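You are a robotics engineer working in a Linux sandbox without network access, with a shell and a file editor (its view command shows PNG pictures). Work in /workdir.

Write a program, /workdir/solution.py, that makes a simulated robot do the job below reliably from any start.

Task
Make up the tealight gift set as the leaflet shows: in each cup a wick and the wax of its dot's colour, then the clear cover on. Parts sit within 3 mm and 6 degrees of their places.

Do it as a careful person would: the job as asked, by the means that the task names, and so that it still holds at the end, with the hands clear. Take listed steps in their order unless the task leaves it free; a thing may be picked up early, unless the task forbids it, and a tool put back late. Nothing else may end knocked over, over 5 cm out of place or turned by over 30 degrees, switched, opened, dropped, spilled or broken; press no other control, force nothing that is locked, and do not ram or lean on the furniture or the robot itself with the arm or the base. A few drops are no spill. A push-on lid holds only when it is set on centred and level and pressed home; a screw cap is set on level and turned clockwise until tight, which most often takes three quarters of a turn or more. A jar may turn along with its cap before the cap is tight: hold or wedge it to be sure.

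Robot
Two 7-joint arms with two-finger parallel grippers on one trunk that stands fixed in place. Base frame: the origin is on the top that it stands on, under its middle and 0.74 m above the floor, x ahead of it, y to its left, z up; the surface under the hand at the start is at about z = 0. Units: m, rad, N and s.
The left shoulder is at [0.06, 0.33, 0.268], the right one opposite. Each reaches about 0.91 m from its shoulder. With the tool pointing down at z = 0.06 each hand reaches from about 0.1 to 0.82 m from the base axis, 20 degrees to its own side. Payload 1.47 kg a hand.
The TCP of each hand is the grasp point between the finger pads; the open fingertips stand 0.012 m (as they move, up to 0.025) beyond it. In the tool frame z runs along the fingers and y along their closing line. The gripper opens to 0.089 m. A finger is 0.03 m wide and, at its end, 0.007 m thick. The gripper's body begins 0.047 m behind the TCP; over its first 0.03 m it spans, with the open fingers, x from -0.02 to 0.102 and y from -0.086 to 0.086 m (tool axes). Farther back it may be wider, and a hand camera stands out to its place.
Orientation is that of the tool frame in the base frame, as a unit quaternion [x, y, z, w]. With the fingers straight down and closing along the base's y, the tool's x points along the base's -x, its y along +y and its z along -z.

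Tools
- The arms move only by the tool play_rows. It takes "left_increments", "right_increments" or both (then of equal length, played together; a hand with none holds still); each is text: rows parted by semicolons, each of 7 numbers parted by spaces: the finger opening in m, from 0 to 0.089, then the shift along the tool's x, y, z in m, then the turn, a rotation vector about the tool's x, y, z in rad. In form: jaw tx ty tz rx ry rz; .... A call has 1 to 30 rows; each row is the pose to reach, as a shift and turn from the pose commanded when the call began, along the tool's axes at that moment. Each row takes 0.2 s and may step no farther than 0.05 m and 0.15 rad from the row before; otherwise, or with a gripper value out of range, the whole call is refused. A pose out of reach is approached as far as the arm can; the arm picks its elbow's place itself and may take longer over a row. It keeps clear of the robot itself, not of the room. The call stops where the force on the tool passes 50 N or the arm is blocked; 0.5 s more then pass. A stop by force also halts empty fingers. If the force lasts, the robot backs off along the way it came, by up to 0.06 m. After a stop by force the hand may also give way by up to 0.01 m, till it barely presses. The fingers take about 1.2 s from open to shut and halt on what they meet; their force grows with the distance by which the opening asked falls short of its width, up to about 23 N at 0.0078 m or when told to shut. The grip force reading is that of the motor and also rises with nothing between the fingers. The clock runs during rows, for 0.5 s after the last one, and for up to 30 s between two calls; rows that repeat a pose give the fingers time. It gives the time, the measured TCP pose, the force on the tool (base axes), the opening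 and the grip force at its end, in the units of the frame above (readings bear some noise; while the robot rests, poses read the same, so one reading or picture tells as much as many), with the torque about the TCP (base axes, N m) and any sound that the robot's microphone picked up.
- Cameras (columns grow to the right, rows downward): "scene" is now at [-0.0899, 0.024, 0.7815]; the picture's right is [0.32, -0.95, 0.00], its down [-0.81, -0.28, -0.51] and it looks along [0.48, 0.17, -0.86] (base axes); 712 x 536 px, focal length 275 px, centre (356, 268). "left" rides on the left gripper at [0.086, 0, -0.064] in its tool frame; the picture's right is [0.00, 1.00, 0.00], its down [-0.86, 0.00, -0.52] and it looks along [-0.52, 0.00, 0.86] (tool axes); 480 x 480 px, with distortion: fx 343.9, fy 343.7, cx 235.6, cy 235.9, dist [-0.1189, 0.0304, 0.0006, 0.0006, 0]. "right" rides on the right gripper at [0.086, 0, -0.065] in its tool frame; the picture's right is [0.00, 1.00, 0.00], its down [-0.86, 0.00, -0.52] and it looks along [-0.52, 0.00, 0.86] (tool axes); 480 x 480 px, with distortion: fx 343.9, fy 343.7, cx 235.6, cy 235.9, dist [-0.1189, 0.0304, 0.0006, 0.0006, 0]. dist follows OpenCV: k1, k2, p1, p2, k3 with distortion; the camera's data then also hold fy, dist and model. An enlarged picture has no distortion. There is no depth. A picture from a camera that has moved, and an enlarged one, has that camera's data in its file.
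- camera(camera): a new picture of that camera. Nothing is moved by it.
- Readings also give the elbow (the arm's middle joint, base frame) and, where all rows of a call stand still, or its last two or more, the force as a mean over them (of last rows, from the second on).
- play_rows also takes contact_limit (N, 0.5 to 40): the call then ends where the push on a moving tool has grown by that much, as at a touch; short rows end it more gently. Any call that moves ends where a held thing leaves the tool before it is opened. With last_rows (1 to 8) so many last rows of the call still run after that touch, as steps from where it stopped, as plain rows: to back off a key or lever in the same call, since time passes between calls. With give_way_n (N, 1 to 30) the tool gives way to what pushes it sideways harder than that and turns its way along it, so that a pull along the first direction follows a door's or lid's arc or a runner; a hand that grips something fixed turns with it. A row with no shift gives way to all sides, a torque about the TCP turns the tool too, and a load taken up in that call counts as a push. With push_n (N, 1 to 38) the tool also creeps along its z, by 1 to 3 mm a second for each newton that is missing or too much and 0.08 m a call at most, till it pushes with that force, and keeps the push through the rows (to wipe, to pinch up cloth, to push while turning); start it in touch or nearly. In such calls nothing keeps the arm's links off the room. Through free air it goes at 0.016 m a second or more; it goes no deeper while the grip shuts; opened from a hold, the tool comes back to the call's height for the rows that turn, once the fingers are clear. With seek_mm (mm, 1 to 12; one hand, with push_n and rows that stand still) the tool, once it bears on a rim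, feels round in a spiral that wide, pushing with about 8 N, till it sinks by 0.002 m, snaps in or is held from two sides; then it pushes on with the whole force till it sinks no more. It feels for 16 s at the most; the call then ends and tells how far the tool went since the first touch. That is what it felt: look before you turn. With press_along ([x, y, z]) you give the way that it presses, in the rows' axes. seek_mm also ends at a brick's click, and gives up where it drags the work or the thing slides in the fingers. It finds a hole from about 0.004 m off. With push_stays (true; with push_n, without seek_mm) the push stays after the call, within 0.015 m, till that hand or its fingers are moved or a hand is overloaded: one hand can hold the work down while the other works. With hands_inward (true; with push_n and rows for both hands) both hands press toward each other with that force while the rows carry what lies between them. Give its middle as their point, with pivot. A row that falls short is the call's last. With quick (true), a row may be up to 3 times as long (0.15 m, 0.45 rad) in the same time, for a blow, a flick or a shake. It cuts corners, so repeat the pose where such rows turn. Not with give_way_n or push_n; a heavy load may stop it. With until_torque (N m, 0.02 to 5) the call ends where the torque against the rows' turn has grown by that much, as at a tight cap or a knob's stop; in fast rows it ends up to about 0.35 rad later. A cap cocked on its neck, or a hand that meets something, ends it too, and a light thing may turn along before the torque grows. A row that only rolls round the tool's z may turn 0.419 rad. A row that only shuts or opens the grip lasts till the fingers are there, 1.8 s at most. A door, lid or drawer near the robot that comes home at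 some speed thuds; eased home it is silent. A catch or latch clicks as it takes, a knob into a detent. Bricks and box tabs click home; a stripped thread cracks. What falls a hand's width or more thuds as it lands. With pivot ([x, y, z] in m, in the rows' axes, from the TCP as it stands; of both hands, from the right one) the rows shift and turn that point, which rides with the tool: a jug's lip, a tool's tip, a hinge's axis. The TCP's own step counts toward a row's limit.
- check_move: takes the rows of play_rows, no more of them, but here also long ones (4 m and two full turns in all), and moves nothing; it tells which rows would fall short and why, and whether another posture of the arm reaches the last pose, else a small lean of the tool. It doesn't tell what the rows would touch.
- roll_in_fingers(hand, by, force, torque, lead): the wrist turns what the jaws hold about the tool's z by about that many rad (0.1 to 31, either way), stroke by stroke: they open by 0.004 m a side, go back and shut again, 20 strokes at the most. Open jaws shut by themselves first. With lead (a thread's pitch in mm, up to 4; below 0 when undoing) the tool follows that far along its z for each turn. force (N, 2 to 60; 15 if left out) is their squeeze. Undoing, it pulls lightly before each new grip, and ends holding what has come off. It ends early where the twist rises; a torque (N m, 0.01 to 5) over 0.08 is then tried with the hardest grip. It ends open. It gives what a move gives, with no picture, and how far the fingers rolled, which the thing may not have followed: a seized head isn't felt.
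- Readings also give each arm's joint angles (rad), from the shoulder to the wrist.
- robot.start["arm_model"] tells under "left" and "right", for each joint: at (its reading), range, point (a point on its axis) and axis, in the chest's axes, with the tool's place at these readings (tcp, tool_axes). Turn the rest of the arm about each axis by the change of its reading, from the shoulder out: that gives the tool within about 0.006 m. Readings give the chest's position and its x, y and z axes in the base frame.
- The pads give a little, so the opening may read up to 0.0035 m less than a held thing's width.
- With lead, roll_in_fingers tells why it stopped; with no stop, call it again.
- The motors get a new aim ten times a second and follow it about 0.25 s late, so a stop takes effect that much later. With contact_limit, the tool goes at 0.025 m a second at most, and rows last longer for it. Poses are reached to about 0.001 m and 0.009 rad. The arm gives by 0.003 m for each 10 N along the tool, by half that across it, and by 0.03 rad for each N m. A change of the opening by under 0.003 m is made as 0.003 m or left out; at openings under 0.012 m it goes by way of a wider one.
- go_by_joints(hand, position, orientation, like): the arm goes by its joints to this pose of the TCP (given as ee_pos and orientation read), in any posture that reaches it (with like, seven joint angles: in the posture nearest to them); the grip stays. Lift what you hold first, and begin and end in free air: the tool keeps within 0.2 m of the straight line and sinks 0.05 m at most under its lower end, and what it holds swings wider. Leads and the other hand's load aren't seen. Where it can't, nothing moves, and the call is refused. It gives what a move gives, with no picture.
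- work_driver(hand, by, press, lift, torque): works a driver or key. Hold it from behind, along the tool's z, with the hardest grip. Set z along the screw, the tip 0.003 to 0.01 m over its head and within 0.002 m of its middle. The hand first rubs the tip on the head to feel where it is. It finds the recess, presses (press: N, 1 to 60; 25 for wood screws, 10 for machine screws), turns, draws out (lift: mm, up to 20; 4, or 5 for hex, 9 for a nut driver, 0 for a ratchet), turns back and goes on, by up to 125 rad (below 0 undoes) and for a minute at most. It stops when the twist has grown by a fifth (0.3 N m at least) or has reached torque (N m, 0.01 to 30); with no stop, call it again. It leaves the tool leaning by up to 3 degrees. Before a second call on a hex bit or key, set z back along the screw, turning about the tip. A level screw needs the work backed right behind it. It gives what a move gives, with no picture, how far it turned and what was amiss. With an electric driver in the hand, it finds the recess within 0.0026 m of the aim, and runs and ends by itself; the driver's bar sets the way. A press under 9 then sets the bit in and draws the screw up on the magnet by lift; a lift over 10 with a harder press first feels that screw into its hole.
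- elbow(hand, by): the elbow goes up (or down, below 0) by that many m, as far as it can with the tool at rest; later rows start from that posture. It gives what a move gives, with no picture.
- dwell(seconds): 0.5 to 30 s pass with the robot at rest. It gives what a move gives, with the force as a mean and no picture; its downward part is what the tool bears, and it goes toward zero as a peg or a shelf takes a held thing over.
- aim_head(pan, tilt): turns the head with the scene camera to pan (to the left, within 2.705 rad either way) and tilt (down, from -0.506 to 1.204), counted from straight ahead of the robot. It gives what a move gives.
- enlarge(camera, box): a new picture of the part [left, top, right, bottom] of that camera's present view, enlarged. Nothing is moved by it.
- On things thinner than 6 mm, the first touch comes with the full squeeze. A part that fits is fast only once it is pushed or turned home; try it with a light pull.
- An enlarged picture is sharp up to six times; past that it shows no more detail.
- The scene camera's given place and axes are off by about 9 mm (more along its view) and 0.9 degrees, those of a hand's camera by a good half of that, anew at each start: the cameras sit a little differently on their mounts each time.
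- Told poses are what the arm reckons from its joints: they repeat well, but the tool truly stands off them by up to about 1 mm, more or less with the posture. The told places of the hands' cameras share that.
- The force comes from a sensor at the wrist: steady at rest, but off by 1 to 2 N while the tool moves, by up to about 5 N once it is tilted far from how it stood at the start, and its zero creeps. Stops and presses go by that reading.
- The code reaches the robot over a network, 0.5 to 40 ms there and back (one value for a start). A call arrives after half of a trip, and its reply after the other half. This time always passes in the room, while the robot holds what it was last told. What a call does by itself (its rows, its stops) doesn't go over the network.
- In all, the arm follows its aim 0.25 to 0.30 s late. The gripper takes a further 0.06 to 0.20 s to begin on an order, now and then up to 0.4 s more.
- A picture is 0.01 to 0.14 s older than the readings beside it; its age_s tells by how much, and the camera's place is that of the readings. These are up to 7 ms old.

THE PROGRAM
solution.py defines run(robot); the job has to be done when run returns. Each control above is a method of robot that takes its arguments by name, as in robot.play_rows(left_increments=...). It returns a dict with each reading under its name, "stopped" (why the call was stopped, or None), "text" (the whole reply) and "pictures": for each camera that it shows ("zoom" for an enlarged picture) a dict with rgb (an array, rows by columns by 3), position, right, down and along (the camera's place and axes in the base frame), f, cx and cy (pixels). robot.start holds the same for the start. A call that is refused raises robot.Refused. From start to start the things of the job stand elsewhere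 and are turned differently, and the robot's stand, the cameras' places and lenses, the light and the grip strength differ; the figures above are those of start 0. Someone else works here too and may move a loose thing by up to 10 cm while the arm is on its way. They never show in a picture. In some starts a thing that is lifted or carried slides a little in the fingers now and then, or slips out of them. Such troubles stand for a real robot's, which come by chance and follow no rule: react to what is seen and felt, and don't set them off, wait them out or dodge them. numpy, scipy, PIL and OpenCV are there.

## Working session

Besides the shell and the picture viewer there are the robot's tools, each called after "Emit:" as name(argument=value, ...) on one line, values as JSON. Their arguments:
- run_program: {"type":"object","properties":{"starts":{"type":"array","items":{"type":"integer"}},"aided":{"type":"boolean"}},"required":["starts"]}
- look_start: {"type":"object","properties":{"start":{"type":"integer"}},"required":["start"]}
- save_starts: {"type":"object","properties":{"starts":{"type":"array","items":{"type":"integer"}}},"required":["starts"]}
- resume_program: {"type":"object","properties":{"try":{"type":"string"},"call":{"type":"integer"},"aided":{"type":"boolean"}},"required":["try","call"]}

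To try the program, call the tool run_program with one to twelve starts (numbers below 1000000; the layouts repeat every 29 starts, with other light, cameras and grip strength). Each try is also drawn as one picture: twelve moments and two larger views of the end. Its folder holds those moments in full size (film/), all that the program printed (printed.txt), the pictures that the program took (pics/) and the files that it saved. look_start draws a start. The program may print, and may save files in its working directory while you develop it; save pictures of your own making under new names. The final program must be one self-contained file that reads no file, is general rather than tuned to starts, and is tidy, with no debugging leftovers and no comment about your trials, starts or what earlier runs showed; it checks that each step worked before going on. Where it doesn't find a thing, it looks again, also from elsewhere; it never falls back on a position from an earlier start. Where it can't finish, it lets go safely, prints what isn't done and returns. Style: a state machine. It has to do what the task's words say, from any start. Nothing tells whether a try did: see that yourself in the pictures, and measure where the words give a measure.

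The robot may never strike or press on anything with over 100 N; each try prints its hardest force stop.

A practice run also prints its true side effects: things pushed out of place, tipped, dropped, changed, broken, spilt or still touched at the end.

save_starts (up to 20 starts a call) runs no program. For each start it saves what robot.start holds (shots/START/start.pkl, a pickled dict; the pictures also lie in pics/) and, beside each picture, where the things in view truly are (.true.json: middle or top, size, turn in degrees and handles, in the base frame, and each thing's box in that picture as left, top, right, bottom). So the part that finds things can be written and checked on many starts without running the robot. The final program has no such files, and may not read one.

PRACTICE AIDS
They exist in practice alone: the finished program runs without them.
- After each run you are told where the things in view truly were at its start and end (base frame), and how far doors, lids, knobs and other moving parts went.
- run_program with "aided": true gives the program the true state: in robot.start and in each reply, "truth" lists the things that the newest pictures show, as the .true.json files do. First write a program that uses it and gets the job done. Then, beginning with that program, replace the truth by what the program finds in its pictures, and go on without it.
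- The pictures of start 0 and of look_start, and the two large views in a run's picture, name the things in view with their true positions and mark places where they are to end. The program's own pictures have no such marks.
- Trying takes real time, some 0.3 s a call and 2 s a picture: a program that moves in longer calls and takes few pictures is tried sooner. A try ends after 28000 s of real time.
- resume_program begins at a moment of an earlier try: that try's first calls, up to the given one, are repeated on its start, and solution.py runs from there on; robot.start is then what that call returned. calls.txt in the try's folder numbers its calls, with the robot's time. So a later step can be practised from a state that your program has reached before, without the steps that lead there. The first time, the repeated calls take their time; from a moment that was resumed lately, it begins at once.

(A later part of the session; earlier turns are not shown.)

```bash
cd /workdir; ls -la . dev runs | head -100; cat dev/kin.py; cat dev/base.py; cat dev/vis.py
```

```text
.:
total 40
drwxr-xr-x  7 agent agent 4096 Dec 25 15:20 .
drwxr-xr-x 22 root  root  4096 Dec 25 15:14 ..
drwxr-xr-x  2 agent agent 4096 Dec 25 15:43 dev
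drwxr-xr-x  2 agent agent 4096 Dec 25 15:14 pics
drwxr-xr-x 20 agent agent 4096 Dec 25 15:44 runs
drwxr-xr-x 31 agent agent 4096 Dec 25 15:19 shots
-rw-r--r--  1 agent agent 9691 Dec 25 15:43 solution.py
drwxr-xr-x  3 agent agent 4096 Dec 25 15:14 start0

dev:
total 4136
drwxr-xr-x 2 agent agent    4096 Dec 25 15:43 .
drwxr-xr-x 7 agent agent    4096 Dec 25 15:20 ..
-rw-r--r-- 1 agent agent    2615 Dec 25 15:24 base.py
-rw-r--r-- 1 agent agent    9691 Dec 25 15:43 collect.py
-rw-r--r-- 1 agent agent    3249 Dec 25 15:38 kin.py
-rw-r--r-- 1 agent agent 2039256 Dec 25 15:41 m.png
-rw-r--r-- 1 agent agent 1184330 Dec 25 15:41 m2.png
-rw-r--r-- 1 agent agent  944917 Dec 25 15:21 m3.png
-rw-r--r-- 1 agent agent     503 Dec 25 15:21 mont.py
-rw-r--r-- 1 agent agent    1094 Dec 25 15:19 summ.py
-rw-r--r-- 1 agent agent     478 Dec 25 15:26 t1.py
-rw-r--r-- 1 agent agent    2157 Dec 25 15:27 t2.py
-rw-r--r-- 1 agent agent    2437 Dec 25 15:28 t3.py
-rw-r--r-- 1 agent agent    6415 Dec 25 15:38 t4.py
-rw-r--r-- 1 agent agent    2492 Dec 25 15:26 vis.py

runs:
total 80
drwxr-xr-x 20 agent agent 4096 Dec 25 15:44 .
drwxr-xr-x  7 agent agent 4096 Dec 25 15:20 ..
drwxr-xr-x  4 agent agent 4096 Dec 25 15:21 003_start0
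drwxr-xr-x  4 agent agent 4096 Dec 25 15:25 004_start0
drwxr-xr-x  4 agent agent 4096 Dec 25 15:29 005_start0
drwxr-xr-x  4 agent agent 4096 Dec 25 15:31 006_start0
drwxr-xr-x  4 agent agent 4096 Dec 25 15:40 007_start10
drwxr-xr-x  4 agent agent 4096 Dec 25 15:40 007_start5
drwxr-xr-x  4 agent agent 4096 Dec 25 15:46 008_start1
drwxr-xr-x  4 agent agent 4096 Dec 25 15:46 008_start10
drwxr-xr-x  4 agent agent 4096 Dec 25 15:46 008_start11
drwxr-xr-x  4 agent agent 4096 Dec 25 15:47 008_start13
drwxr-xr-x  4 agent agent 4096 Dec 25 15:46 008_start15
drwxr-xr-x  4 agent agent 4096 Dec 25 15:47 008_start21
drwxr-xr-x  4 agent agent 4096 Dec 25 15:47 008_start22
drwxr-xr-x  4 agent agent 4096 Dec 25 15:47 008_start24
drwxr-xr-x  4 agent agent 4096 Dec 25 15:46 008_start25
drwxr-xr-x  4 agent agent 4096 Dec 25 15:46 008_start27
drwxr-xr-x  4 agent agent 4096 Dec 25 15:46 008_start28
drwxr-xr-x  4 agent agent 4096 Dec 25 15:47 008_start9
def rot(axis, angle):
    v = np.zeros(np.shape(angle) + (3,))
    v[..., "xyz".index(axis)] = angle
    return Rot.from_rotvec(v).as_matrix()
def wrap(a):
    return (a + np.pi) % (2 * np.pi) - np.pi
class Kin:
    def __init__(self, start, hand):
        model = start["arm_model"][hand]
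        chest = np.array(start["chest axes"]).T
        points = np.array(model["point"] + [model["tcp"]]) @ chest.T + start["chest position"]
        axes = np.array(model["axis"]) @ chest.T
        for i, angle in enumerate(model["at"]):
            back = Rot.from_rotvec(-angle * axes[i] / np.linalg.norm(axes[i])).as_matrix()
            points[i + 1:] = (points[i + 1:] - points[i]) @ back.T + points[i]
            axes[i + 1:] = axes[i + 1:] @ back.T
        self.shoulder = points[1]
        self.upper, self.fore, self.hand = np.diff(points[[1, 3, 5, 7]], axis=0) * [1, 0, 1]
        self.signs = np.sign(axes[:, 1] + axes[:, 2])
        self.limits = np.array(model["range"])
    def forward(self, q):
        t = np.atleast_2d(q) * self.signs
        upper = rot("z", t[:, 0]) @ rot("y", t[:, 1]) @ rot("z", t[:, 2])
        fore = upper @ rot("y", t[:, 3])
        hand = fore @ rot("z", t[:, 4]) @ rot("y", t[:, 5])
        elbow = self.shoulder + upper @ self.upper
        wrist = elbow + fore @ self.fore
        return wrist + hand @ self.hand, hand @ rot("z", t[:, 6] + np.pi), elbow, wrist
    def postures(self, p, R):
        t7 = np.tile(np.linspace(-3, 3, 121), 2)
        hand = R @ rot("z", -t7 - np.pi)
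        reach = np.einsum("nji,nj->ni", hand, self.shoulder - p + hand @ self.hand)
        a, b = np.linalg.norm(self.upper), np.linalg.norm(self.fore)
        with np.errstate(invalid="ignore"):
            t4 = np.arccos(((reach ** 2).sum(1) - a * a - b * b) / (2 * a * b))
            t4 += np.arctan2(self.upper[0], self.upper[2]) - np.arctan2(self.fore[0], self.fore[2])
            back = -(rot("y", -np.nan_to_num(t4)) @ self.upper + self.fore)
            t6 = np.repeat([1, -1], 121) * np.arccos(back[:, 2] / np.hypot(reach[:, 0], reach[:, 2]))
        t6 = wrap(t6 - np.arctan2(reach[:, 0], reach[:, 2]))
        real = np.isfinite(t4 + t6)
        t4, t6, t7, hand, reach, back = (v[real] for v in (t4, t6, t7, hand, reach, back))
        if not real.any():
            return np.zeros((0, 7))
        mid = np.einsum("nij,nj->ni", rot("y", t6), reach)
        t5 = wrap(np.arctan2(back[:, 1], back[:, 0]) - np.arctan2(mid[:, 1], mid[:, 0]))
        upper = hand @ rot("y", -t6) @ rot("z", -t5) @ rot("y", -t4)
        t1, t2 = np.arctan2(upper[:, 1, 2], upper[:, 0, 2]), np.arccos(np.clip(upper[:, 2, 2], -1, 1))
        t3 = np.arctan2(upper[:, 2, 1], -upper[:, 2, 0])
        q = np.vstack([np.c_[t1, t2, t3, t4, t5, t6, t7],
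                       np.c_[wrap(t1 + np.pi), -t2, wrap(t3 + np.pi), t4, t5, t6, t7]]) * self.signs
        return q[((q > self.limits[:, 0] + 0.02) & (q < self.limits[:, 1] - 0.02)).all(1)]
    def best(self, p, R, near=None):
        q = self.postures(p, R)
        if not len(q): return None
        room = np.minimum(q - self.limits[:, 0], self.limits[:, 1] - q)
        cost = q[:, 2] ** 2 + 0.5 * q[:, 4] ** 2 + 0.2*q[:,0]**2 + (0.03 / room).sum(1)
        return q[cost.argmin()]
import numpy as np, cv2, pickle, time
from scipy.spatial.transform import Rotation as Rot
np.set_printoptions(precision=4, suppress=True, linewidth=200)
def down(yaw,tilt=0):
    return (Rot.from_euler('z',yaw)*Rot.from_euler('y',tilt)*Rot.from_quat([0,1,0,0])).as_matrix()
class Arm:
    def __init__(s,robot,h):
        s.r=robot; s.h=h; s.upd(robot.start); s.jaw=robot.start[h+'_grip_width']; s.cp=s.p.copy(); s.cR=s.R.copy()
    def upd(s,o):
        s.o=o; s.p=np.array(o[s.h+'_ee_pos'],float); s.R=Rot.from_quat(o[s.h+'_orientation']).as_matrix()
    def rows(s,p,R,jaw,step=0.04,ang=0.13,hold=0):
        d=s.cR.T@(np.array(p)-s.cp); rv=Rot.from_matrix(s.cR.T@R).as_rotvec()
        n=int(max(1,np.ceil(np.linalg.norm(d)/step),np.ceil(np.linalg.norm(rv)/ang)))
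        n=min(n,30-hold)
        L=[[jaw,*(d*(i+1)/n),*(rv*(i+1)/n)] for i in range(n)]
        L+= [L[-1]]*hold
        return ';'.join(' '.join('%.6f'%v for v in r) for r in L)
    def move(s,p=None,R=None,jaw=None,step=0.04,hold=0,**k):
        if R is None: R=s.cR
        if p is None: p=s.cp
        if jaw is not None: s.jaw=jaw
        o=s.r.play_rows(**{s.h+'_increments':s.rows(p,R,s.jaw,step,hold=hold)},**k); s.upd(o)
        print(s.h,np.array(p),'err mm',((s.p-p)*1000).round(1),'ang',(Rot.from_matrix(s.R@R.T).as_rotvec()*1000).round(1),o['stopped'],'F',o[s.h+'_wrist_force'],'w',o[s.h+'_grip_width'],o[s.h+'_grip_force'],'t',o['clock'],'j',o[s.h+'_joint angles'])
        if o['stopped'] or np.linalg.norm(s.p-p)>0.004: s.cp=s.p.copy(); s.cR=s.R.copy(); print(o['text'].split('clock')[0])
        else: s.cp=np.array(p,float); s.cR=R
        return o
    def joints(s,p,R,like=None):
        k={} if like is None else dict(like=list(like))
        o=s.r.go_by_joints(hand=s.h,position=list(map(float,p)),orientation=list(map(float,Rot.from_matrix(R).as_quat())),**k); s.upd(o)
        s.cp=np.array(p,float); s.cR=R
        print(s.h,'J',np.array(p),'err mm',((s.p-p)*1000).round(1),'ang',(Rot.from_matrix(s.R@R.T).as_rotvec()*1000).round(1),o['stopped'],'t',o['clock'],'j',o[s.h+'_joint angles'])
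    def shot(s,name,box=None,cam=None):
        cam=cam or s.h
        o=s.r.camera(camera=cam) if box is None else s.r.enlarge(camera=cam,box=box)
        p=o['pictures'][cam if box is None else 'zoom']
        cv2.imwrite(name+'.png',p['rgb'][...,::-1])
        pickle.dump(dict(pic=p,o=s.o,keys=list(o.keys()),truth=o.get('truth'),hand=s.h),open(name+'.pkl','wb'))
        return o
def aim(target,R,dist):
    c=np.array([0.086,0,-0.064]); a=np.array([-0.52,0,0.86]); a/=np.linalg.norm(a)
    return np.array(target)-R@(c+a*dist)
import numpy as np, cv2, pickle
from scipy.spatial.transform import Rotation as Rot
from scipy.optimize import least_squares
from scipy import ndimage as ndi
np.set_printoptions(precision=4, suppress=True, linewidth=200)
class View:
    def __init__(s,p):
        s.rgb=p['rgb']; s.p0=np.array(p['position'],float)
        M=np.stack([p['right'],p['down'],p['along']],1); u,_,vt=np.linalg.svd(M); s.R0=u@vt
        s.f=p['f']; s.fy=p.get('fy',p['f']); s.cx=p['cx']; s.cy=p['cy']; s.dist=np.array(p.get('dist',np.zeros(5)),float)
        s.img=cv2.GaussianBlur(s.rgb.astype(np.float32),(0,0),0.7)
        s.set(np.zeros(6))
    def set(s,c):
        s.p=s.p0+s.R0@c[:3]; s.R=s.R0@Rot.from_rotvec(c[3:6]).as_matrix()
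    def proj(s,P):
        q=(np.asarray(P)-s.p)@s.R; x=q[...,0]/q[...,2]; y=q[...,1]/q[...,2]
        k1,k2,p1,p2,k3=s.dist; r=x*x+y*y; g=1+r*(k1+r*(k2+r*k3))
        return np.stack([s.f*(x*g+2*p1*x*y+p2*(r+2*x*x))+s.cx, s.fy*(y*g+p1*(r+2*y*y)+2*p2*x*y)+s.cy],-1)
    def ray(s,uv):
        K=np.array([[s.f,0,s.cx],[0,s.fy,s.cy],[0,0,1]])
        n=cv2.undistortPointsIter(np.array(uv,float).reshape(-1,1,2),K,s.dist,None,None,(3,30,1e-9)).reshape(-1,2)
        d=np.c_[n,np.ones(len(n))]@s.R.T; return d/np.linalg.norm(d,axis=1,keepdims=True)
    def hit(s,uv,z):
        d=s.ray(uv); return s.p+d*((z-s.p[2])/d[:,2])[:,None]
def load(f):
    d=pickle.load(open(f,'rb')); v=View(d['pic'] if 'pic' in d else list(d['pictures'].values())[0]); v.d=d; return v
def ortho(v,c,yaw,z,w,h,res):
    xs=np.arange(-w/2,w/2,res); ys=np.arange(h/2,-h/2,-res); X,Y=np.meshgrid(xs,ys)
    P=np.stack([c[0]+X*np.cos(yaw)-Y*np.sin(yaw),c[1]+X*np.sin(yaw)+Y*np.cos(yaw),np.full_like(X,z)],-1)
    uv=v.proj(P).astype(np.float32); return cv2.remap(v.rgb,uv[...,0],uv[...,1],cv2.INTER_CUBIC)
def edges(v,P,T,rng):
    uv=v.proj(P); t=v.proj(P+T*1e-4)-uv; t/=np.linalg.norm(t,axis=1,keepdims=True); n=np.stack([t[:,1],-t[:,0]],1)
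    s=np.arange(-rng,rng+.01,0.25); G=(uv[:,None]+n[:,None]*s[None,:,None]).astype(np.float32)
    pr=np.stack([ndi.map_coordinates(v.img[...,k],[G[...,1],G[...,0]],order=1,mode='nearest') for k in range(3)],-1)
    g=np.linalg.norm(ndi.gaussian_filter1d(pr,2.5,axis=1,order=1),axis=2)*4
    k=np.clip(g.argmax(1),1,len(s)-2); i=np.arange(len(P)); a,b,c=g[i,k-1],g[i,k],g[i,k+1]
    off=s[k]+0.25*np.clip(0.5*(a-c)/(a-2*b+c-1e-9),-1,1)
    ok=(k>1)&(k<len(s)-2)&(b>3)&(uv.min(1)>rng+2)&(uv.max(1)<477-rng)&(pr.max(2).min(1)>30)
    return uv+n*off[:,None],n,ok,b
```

```bash
cd /workdir; cat dev/collect.py; cat dev/t3.py; cat dev/summ.py; cat dev/mont.py
```

```text
import numpy as np, cv2, pickle, time
from scipy.spatial.transform import Rotation as Rot
np.set_printoptions(precision=4, suppress=True, linewidth=200)
LOG=open('log.txt','w',buffering=1)
def down(yaw,tilt=0):
    return (Rot.from_euler('z',yaw)*Rot.from_euler('y',tilt)*Rot.from_quat([0,1,0,0])).as_matrix()
class Arm:
    def __init__(s,robot,h):
        s.r=robot; s.h=h; s.upd(robot.start); s.jaw=robot.start[h+'_grip_width']; s.cp=s.p.copy(); s.cR=s.R.copy()
    def upd(s,o):
        s.o=o; s.p=np.array(o[s.h+'_ee_pos'],float); s.R=Rot.from_quat(o[s.h+'_orientation']).as_matrix()
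    def rows(s,p,R,jaw,step=0.04,ang=0.13,hold=0):
        d=s.cR.T@(np.array(p)-s.cp); rv=Rot.from_matrix(s.cR.T@R).as_rotvec()
        n=int(max(1,np.ceil(np.linalg.norm(d)/step),np.ceil(np.linalg.norm(rv)/ang)))
        n=min(n,30-hold)
        L=[[jaw,*(d*(i+1)/n),*(rv*(i+1)/n)] for i in range(n)]
        L+= [L[-1]]*hold
        return ';'.join(' '.join('%.6f'%v for v in r) for r in L)
    def move(s,p=None,R=None,jaw=None,step=0.04,hold=0,**k):
        if R is None: R=s.cR
        if p is None: p=s.cp
        if jaw is not None: s.jaw=jaw
        o=s.r.play_rows(**{s.h+'_increments':s.rows(p,R,s.jaw,step,hold=hold)},**k); s.upd(o)
        print(s.h,np.array(p),'err mm',((s.p-p)*1000).round(1),'ang',(Rot.from_matrix(s.R@R.T).as_rotvec()*1000).round(1),o['stopped'],'F',o[s.h+'_wrist_force'],'w',o[s.h+'_grip_width'],o[s.h+'_grip_force'],'t',o['clock'],'j',o[s.h+'_joint angles'],file=LOG)
        if o['stopped'] or np.linalg.norm(s.p-p)>0.004: s.cp=s.p.copy(); s.cR=s.R.copy(); print(o['text'].split('clock')[0])
        else: s.cp=np.array(p,float); s.cR=R
        return o
    def joints(s,p,R,like=None):
        k={} if like is None else dict(like=list(like))
        o=s.r.go_by_joints(hand=s.h,position=list(map(float,p)),orientation=list(map(float,Rot.from_matrix(R).as_quat())),**k); s.upd(o)
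        s.cp=np.array(p,float); s.cR=R
        print(s.h,'J',np.array(p),'err mm',((s.p-p)*1000).round(1),'ang',(Rot.from_matrix(s.R@R.T).as_rotvec()*1000).round(1),o['stopped'],'t',o['clock'],'j',o[s.h+'_joint angles'],file=LOG)
    def shot(s,name,box=None,cam=None):
        cam=cam or s.h
        o=s.r.camera(camera=cam) if box is None else s.r.enlarge(camera=cam,box=box)
        p=o['pictures'][cam if box is None else 'zoom']
        cv2.imwrite(name+'.png',p['rgb'][...,::-1])
        pickle.dump(dict(pic=p,o=s.o,keys=list(o.keys()),truth=o.get('truth'),hand=s.h),open(name+'.pkl','wb'))
        return o
def aim(target,R,dist):
    c=np.array([0.086,0,-0.064]); a=np.array([-0.52,0,0.86]); a/=np.linalg.norm(a)
    return np.array(target)-R@(c+a*dist)
def rot(axis, angle):
    v = np.zeros(np.shape(angle) + (3,))
    v[..., "xyz".index(axis)] = angle
    return Rot.from_rotvec(v).as_matrix()
def wrap(a):
    return (a + np.pi) % (2 * np.pi) - np.pi
class Kin:
    def __init__(self, start, hand):
        model = start["arm_model"][hand]
        chest = np.array(start["chest axes"]).T
        points = np.array(model["point"] + [model["tcp"]]) @ chest.T + start["chest position"]
        axes = np.array(model["axis"]) @ chest.T
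        for i, angle in enumerate(model["at"]):
            back = Rot.from_rotvec(-angle * axes[i] / np.linalg.norm(axes[i])).as_matrix()
            points[i + 1:] = (points[i + 1:] - points[i]) @ back.T + points[i]
            axes[i + 1:] = axes[i + 1:] @ back.T
        self.shoulder = points[1]
        self.upper, self.fore, self.hand = np.diff(points[[1, 3, 5, 7]], axis=0) * [1, 0, 1]
        self.signs = np.sign(axes[:, 1] + axes[:, 2])
        self.limits = np.array(model["range"])
    def forward(self, q):
        t = np.atleast_2d(q) * self.signs
        upper = rot("z", t[:, 0]) @ rot("y", t[:, 1]) @ rot("z", t[:, 2])
        fore = upper @ rot("y", t[:, 3])
        hand = fore @ rot("z", t[:, 4]) @ rot("y", t[:, 5])
        elbow = self.shoulder + upper @ self.upper
        wrist = elbow + fore @ self.fore
        return wrist + hand @ self.hand, hand @ rot("z", t[:, 6] + np.pi), elbow, wrist
    def postures(self, p, R):
        t7 = np.tile(np.linspace(-3, 3, 121), 2)
        hand = R @ rot("z", -t7 - np.pi)
        reach = np.einsum("nji,nj->ni", hand, self.shoulder - p + hand @ self.hand)
        a, b = np.linalg.norm(self.upper), np.linalg.norm(self.fore)
        with np.errstate(invalid="ignore"):
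            t4 = np.arccos(((reach ** 2).sum(1) - a * a - b * b) / (2 * a * b))
            t4 += np.arctan2(self.upper[0], self.upper[2]) - np.arctan2(self.fore[0], self.fore[2])
            back = -(rot("y", -np.nan_to_num(t4)) @ self.upper + self.fore)
            t6 = np.repeat([1, -1], 121) * np.arccos(back[:, 2] / np.hypot(reach[:, 0], reach[:, 2]))
        t6 = wrap(t6 - np.arctan2(reach[:, 0], reach[:, 2]))
        real = np.isfinite(t4 + t6)
        t4, t6, t7, hand, reach, back = (v[real] for v in (t4, t6, t7, hand, reach, back))
        if not real.any():
            return np.zeros((0, 7))
        mid = np.einsum("nij,nj->ni", rot("y", t6), reach)
        t5 = wrap(np.arctan2(back[:, 1], back[:, 0]) - np.arctan2(mid[:, 1], mid[:, 0]))
        upper = hand @ rot("y", -t6) @ rot("z", -t5) @ rot("y", -t4)
        t1, t2 = np.arctan2(upper[:, 1, 2], upper[:, 0, 2]), np.arccos(np.clip(upper[:, 2, 2], -1, 1))
        t3 = np.arctan2(upper[:, 2, 1], -upper[:, 2, 0])
        q = np.vstack([np.c_[t1, t2, t3, t4, t5, t6, t7],
                       np.c_[wrap(t1 + np.pi), -t2, wrap(t3 + np.pi), t4, t5, t6, t7]]) * self.signs
        return q[((q > self.limits[:, 0] + 0.02) & (q < self.limits[:, 1] - 0.02)).all(1)]
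    def best(self, p, R, near=None):
        q = self.postures(p, R)
        if not len(q): return None
        room = np.minimum(q - self.limits[:, 0], self.limits[:, 1] - q)
        cost = q[:, 2] ** 2 + 0.5 * q[:, 4] ** 2 + 0.2*q[:,0]**2 + (0.03 / room).sum(1)
        return q[cost.argmin()]
def run(robot):
    t0=time.time()
    L=Arm(robot,'left'); R=Arm(robot,'right'); KL=Kin(robot.start,'left'); KR=Kin(robot.start,'right')
    things={}; data=[]
    def note(T):
        for t in T or []:
            if 'size' in t: things[(t['name'],tuple(t['centre']))]=t
    note(robot.start['truth'])
    def shot(tag,box=None,cam='left',extra=None):
        o=robot.camera(camera=cam) if box is None else robot.enlarge(camera=cam,box=box)
        note(o.get('truth'))
        data.append(dict(tag=tag,pic=o['pictures'][cam if box is None else 'zoom'],p=L.p,R=L.R,w=L.o['left_grip_width'],extra=extra))
    def go(p,Rr):
        q=KL.best(p,Rr)
        if q is None: print('no ik',p); return False
        try: L.joints(p,Rr,q); return True
        except robot.Refused as e: print('refused',p,e); return False
    o=robot.elbow(hand='right',by=0.3); R.upd(o); R.cp=R.p; R.cR=R.R; print('ELBOW',o['stopped'],o['right_joint angles'],o['right_elbow'])
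    R.move(R.cp+[-0.03,0,0.1])
    q=np.array([0.1,-0.6,0,1.6,0,0.9,np.clip(R.o['right_joint angles'][6],-2.5,2.5)]); f=KR.forward(q); R.joints(f[0][0],f[1][0],q)
    L.move([np.clip(L.cp[0],0.25,0.38),min(L.cp[1],0.65),0.33])
    cam=np.array([0.086,0,-0.064])
    for c in [(0.53,0.45,0.42),(0.53,0.2,0.42),(0.53,-0.05,0.42)]:
        Rr=down(np.pi/2,0.45)
        if go(c-Rr@cam,Rr): shot('high')
    for i,y in enumerate(np.linspace(-0.15,0.69,9)):
        Rr=down(np.pi/2,0.45); c=np.array([0.38-0.11*(i%2),y,0.29])
        if go(c-Rr@cam,Rr): shot('survey')
    H=[t for t in things.values() if t['name']=='tealight holder'][0]; c=np.array(H['centre'])+[0,0,0.008]
    for yaw,tilt,dist,off in [(4.4,0.5,0.2,0),(4.4,0.0,0.18,0),(3.14,0.1,0.18,0),(3.14,0.1,0.3,0.0),(3.14,0.1,0.22,0.07),(3.14,0.1,0.22,-0.07),(1.3,0.5,0.2,0),(1.3,0,0.18,0)]:
        Rr=down(yaw,tilt); p=aim(c,Rr,dist)+Rr[:,1]*off
        d=p[:2]-[0.06,0.33]; r=np.linalg.norm(d)
        if r<0.19: p[:2]+=d/r*(0.19-r)
        if go(p,Rr): shot('cal')
    L.move(jaw=0.0); L.move(hold=3); shot('closed',[156,230,316,390]); L.move(jaw=0.04); L.move(hold=2); shot('half',[116,220,356,460]); L.move(jaw=0.089)
    leaf=[t for t in things.values() if 'leaflet' in t['name']][0]
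    parts=[t for t in things.values() if t['name'] in('deep metal cup','pressed wax blank','waxed wick','clear cover')]
    parts.sort(key=lambda t:t['centre'][1])
    for t in parts:
        c=np.array(t['centre'])
        if t['name'] in('deep metal cup','pressed wax blank') and not t['tilt'] and hash(tuple(t['centre']))%3: continue
        n=0 if t['tilt'] or 'wick' in t['name'] else 1
        for yaw in ([1.2,2.4,4.9,3.8,0.6] if 'wick' not in t['name'] else [0.75,3.3,1.9]):
            Rr=down(yaw,0.0); p=aim(c,Rr,0.21 if 'cover' not in t['name'] else 0.23)
            d=p[:2]-[0.06,0.33]; r=np.linalg.norm(d)
            if r<0.19: p[:2]+=d/r*(0.19-r)
            pts=p+np.array([[0.102,0.02,-0.047],[0.102,-0.02,-0.047],[0,0.086,-0.03],[0,-0.086,-0.03],[0,0.06,0.012],[0,-0.06,0.012]])@Rr.T
            if any(abs(q[1]-leaf['centre'][1])<0.3 and q[0]>leaf['centre'][0]-0.0965-0.04+q[2]*0.5 for q in pts): continue
            L.move([min(L.cp[0],0.42),L.cp[1],0.19])
            if not go(np.array([min(p[0],0.42),p[1],0.19]),Rr): continue
            L.move(p,Rr)
            if 'cover' in t['name']: shot('part',extra=t)
            else:
                q=Rr.T@(c-L.p)-cam; u=236+344*q[1]/(q@[-0.52,0,0.86]); v=236+344*(q@[-0.86,0,-0.52])/(q@[-0.52,0,0.86])
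                u=int(np.clip(u,90,390)); v=int(np.clip(v,90,390)); shot('part',[u-80,v-80,u+80,v+80],extra=t)
            n+=1
            if n==3: break
    pickle.dump(dict(data=data,things=list(things.values()),start=robot.start),open('data.pkl','wb'))
    print('done',len(data),time.time()-t0)
import sys; sys.path.insert(0,'dev')
from vis import *
V=[load(f'runs/004_start0/cal{i}.pkl') for i in range(10)]+[load(f'runs/004_start0/calz{i}.pkl') for i in range(1,11)]+[load('runs/003_start0/'+n+'.pkl') for n in ['holder','holderz','holder2','holder2z']]
he=np.array([ 0.001,-0.0003,-0.0121,-0.0071,0.0056,0.0065])
names='pitch rp zt dy rd zb bl by0 by1 pl pw'.split()
g0=np.array([0.051,0.0215,0.024,-0.034,0.0063,0.016,0.11,-0.042,0.032,0.102,0.024])
def circ(c,r,n):
    a=np.linspace(0,2*np.pi,n,endpoint=False); return np.array(c)+r*np.c_[np.cos(a),np.sin(a),0*a],np.c_[-np.sin(a),np.cos(a),0*a]
def line(a,b,n):
    a=np.array(a);b=np.array(b); t=np.linspace(.06,.94,n)[:,None]; return a+(b-a)*t,np.tile((b-a)/np.linalg.norm(b-a),(n,1))
def rect(x,y0,y1,z): 
    c=[(-x,y0,z),(x,y0,z),(x,y1,z),(-x,y1,z)]; return [line(c[i],c[(i+1)%4],30 if i%2==0 else 12) for i in range(4)]
def model(g):
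    pitch,rp,zt,dy,rd,zb,bl,by0,by1,pl,pw=g
    L=[circ(((i-1.5)*pitch,0,zt),rp,40) for i in range(4)]+[circ(((i-1.5)*pitch,dy,zb),rd,24) for i in range(4)]+rect(bl,by0,by1,zb)+rect(pl,-pw,pw,zt)
    return np.vstack([l[0] for l in L]),np.vstack([l[1] for l in L]),np.concatenate([[i]*len(l[0]) for i,l in enumerate(L)])
def world(g,h):
    P,T,I=model(g); R=Rot.from_euler('z',h[2]).as_matrix(); return P@R.T+[h[0],h[1],0],T@R.T,I
yaw=np.radians(-171.4)
h=np.array([0.2625-0.034*np.sin(yaw),0.3035+0.034*np.cos(yaw),yaw]); g=g0.copy(); dv=np.zeros((len(V),3))
for it,rng in enumerate([4,3,2,2,1.5,1.5]):
    for v,d in zip(V,dv): v.set(he); v.p=v.p+d
    P,T,I=world(g,h); E=[edges(v,P,T,rng*v.f/344*(1 if v.f<700 else 1.2)) for v in V]
    def res(q):
        P,T,I=world(q[9:20],q[6:9]); out=[]
        for v,d,(e,n,ok,b) in zip(V,q[20:].reshape(-1,3),E):
            v.set(q[:6]); v.p=v.p+d; out.append(((v.proj(P)-e)*n).sum(1)[ok]*(344/v.f)**.5)
        return np.concatenate(out+[q[20:]/0.0003*0.5])
    s=least_squares(res,np.r_[he,h,g,dv.ravel()],loss='cauchy',f_scale=0.3,x_scale=1e-3,max_nfev=8)
    he,h,g,dv=s.x[:6],s.x[6:9],s.x[9:20],s.x[20:].reshape(-1,3)
    print(he,h,dict(zip(names,(g*1000).round(2).tolist())),np.median(abs(s.fun)))
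print((dv*1000).round(2).T)
ims=[]
for v in V[-3:]:
    im=cv2.resize(v.rgb,None,fx=1.3,fy=1.3)
    for u in v.proj(world(g,h)[0]): cv2.circle(im,tuple(((u+.5)*1.3-.5).round().astype(int).tolist()),1,(255,0,0),-1)
    ims.append(im)
cv2.imwrite('dev/m.png',np.hstack(ims)[...,::-1])
import json,pickle,glob,os,sys
for s in range(29):
    d=f'shots/{s}'
    if not os.path.exists(d): continue
    st=pickle.load(open(d+'/start.pkl','rb'))
    th={}
    for c in ['scene','left','right']:
        for t in json.load(open(f'{d}/pics/000_{c}.true.json'))['things']:
            if 'size' not in t: print('   ??',t); continue
            th[(t['name'],tuple(t['centre']))]=t
    names=sorted(set(k[0] for k in th))
    out=[]
    for n in names:
        L=[t for k,t in th.items() if k[0]==n]
        if n in('deep metal cup','pressed wax blank','waxed wick'):
            out.append(f"{n.split()[-1]}:"+' '.join(f"({t['centre'][0]},{t['centre'][1]},z{t['foot_top_z'][0]}{',T%d'%t['tilt'] if t['tilt'] else ''})" for t in L if t['foot_top_z'][0]!=0.009 or t['tilt'] or 'wick' in n))
        elif 'shirt' in n: pass
        else:
            for t in L: out.append(f"{n.replace('tealight ','').replace('gift set ','').replace('clear ','')}:{t['centre'][:2]} {t['yaw']:.0f}"+(f" z{t['foot_top_z']}" if 'cover' in n and t['foot_top_z'][0]!=0.009 else ''))
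    print(s,' | '.join(out))
import sys,cv2,numpy as np
out=sys.argv[1]; n=int(sys.argv[2]); fs=sys.argv[3:]
ims=[]
for f in fs:
    rot=f.endswith(':r'); f=f[:-2] if rot else f
    im=cv2.imread(f)
    if rot: im=cv2.rotate(im,cv2.ROTATE_180)
    ims.append(im)
H=max(i.shape[0] for i in ims); W=max(i.shape[1] for i in ims)
ims=[cv2.copyMakeBorder(i,0,H-i.shape[0],0,W-i.shape[1],0) for i in ims]
while len(ims)%n: ims.append(np.zeros_like(ims[0]))
cv2.imwrite(out,np.vstack([np.hstack(ims[i:i+n]) for i in range(0,len(ims),n)]))
```

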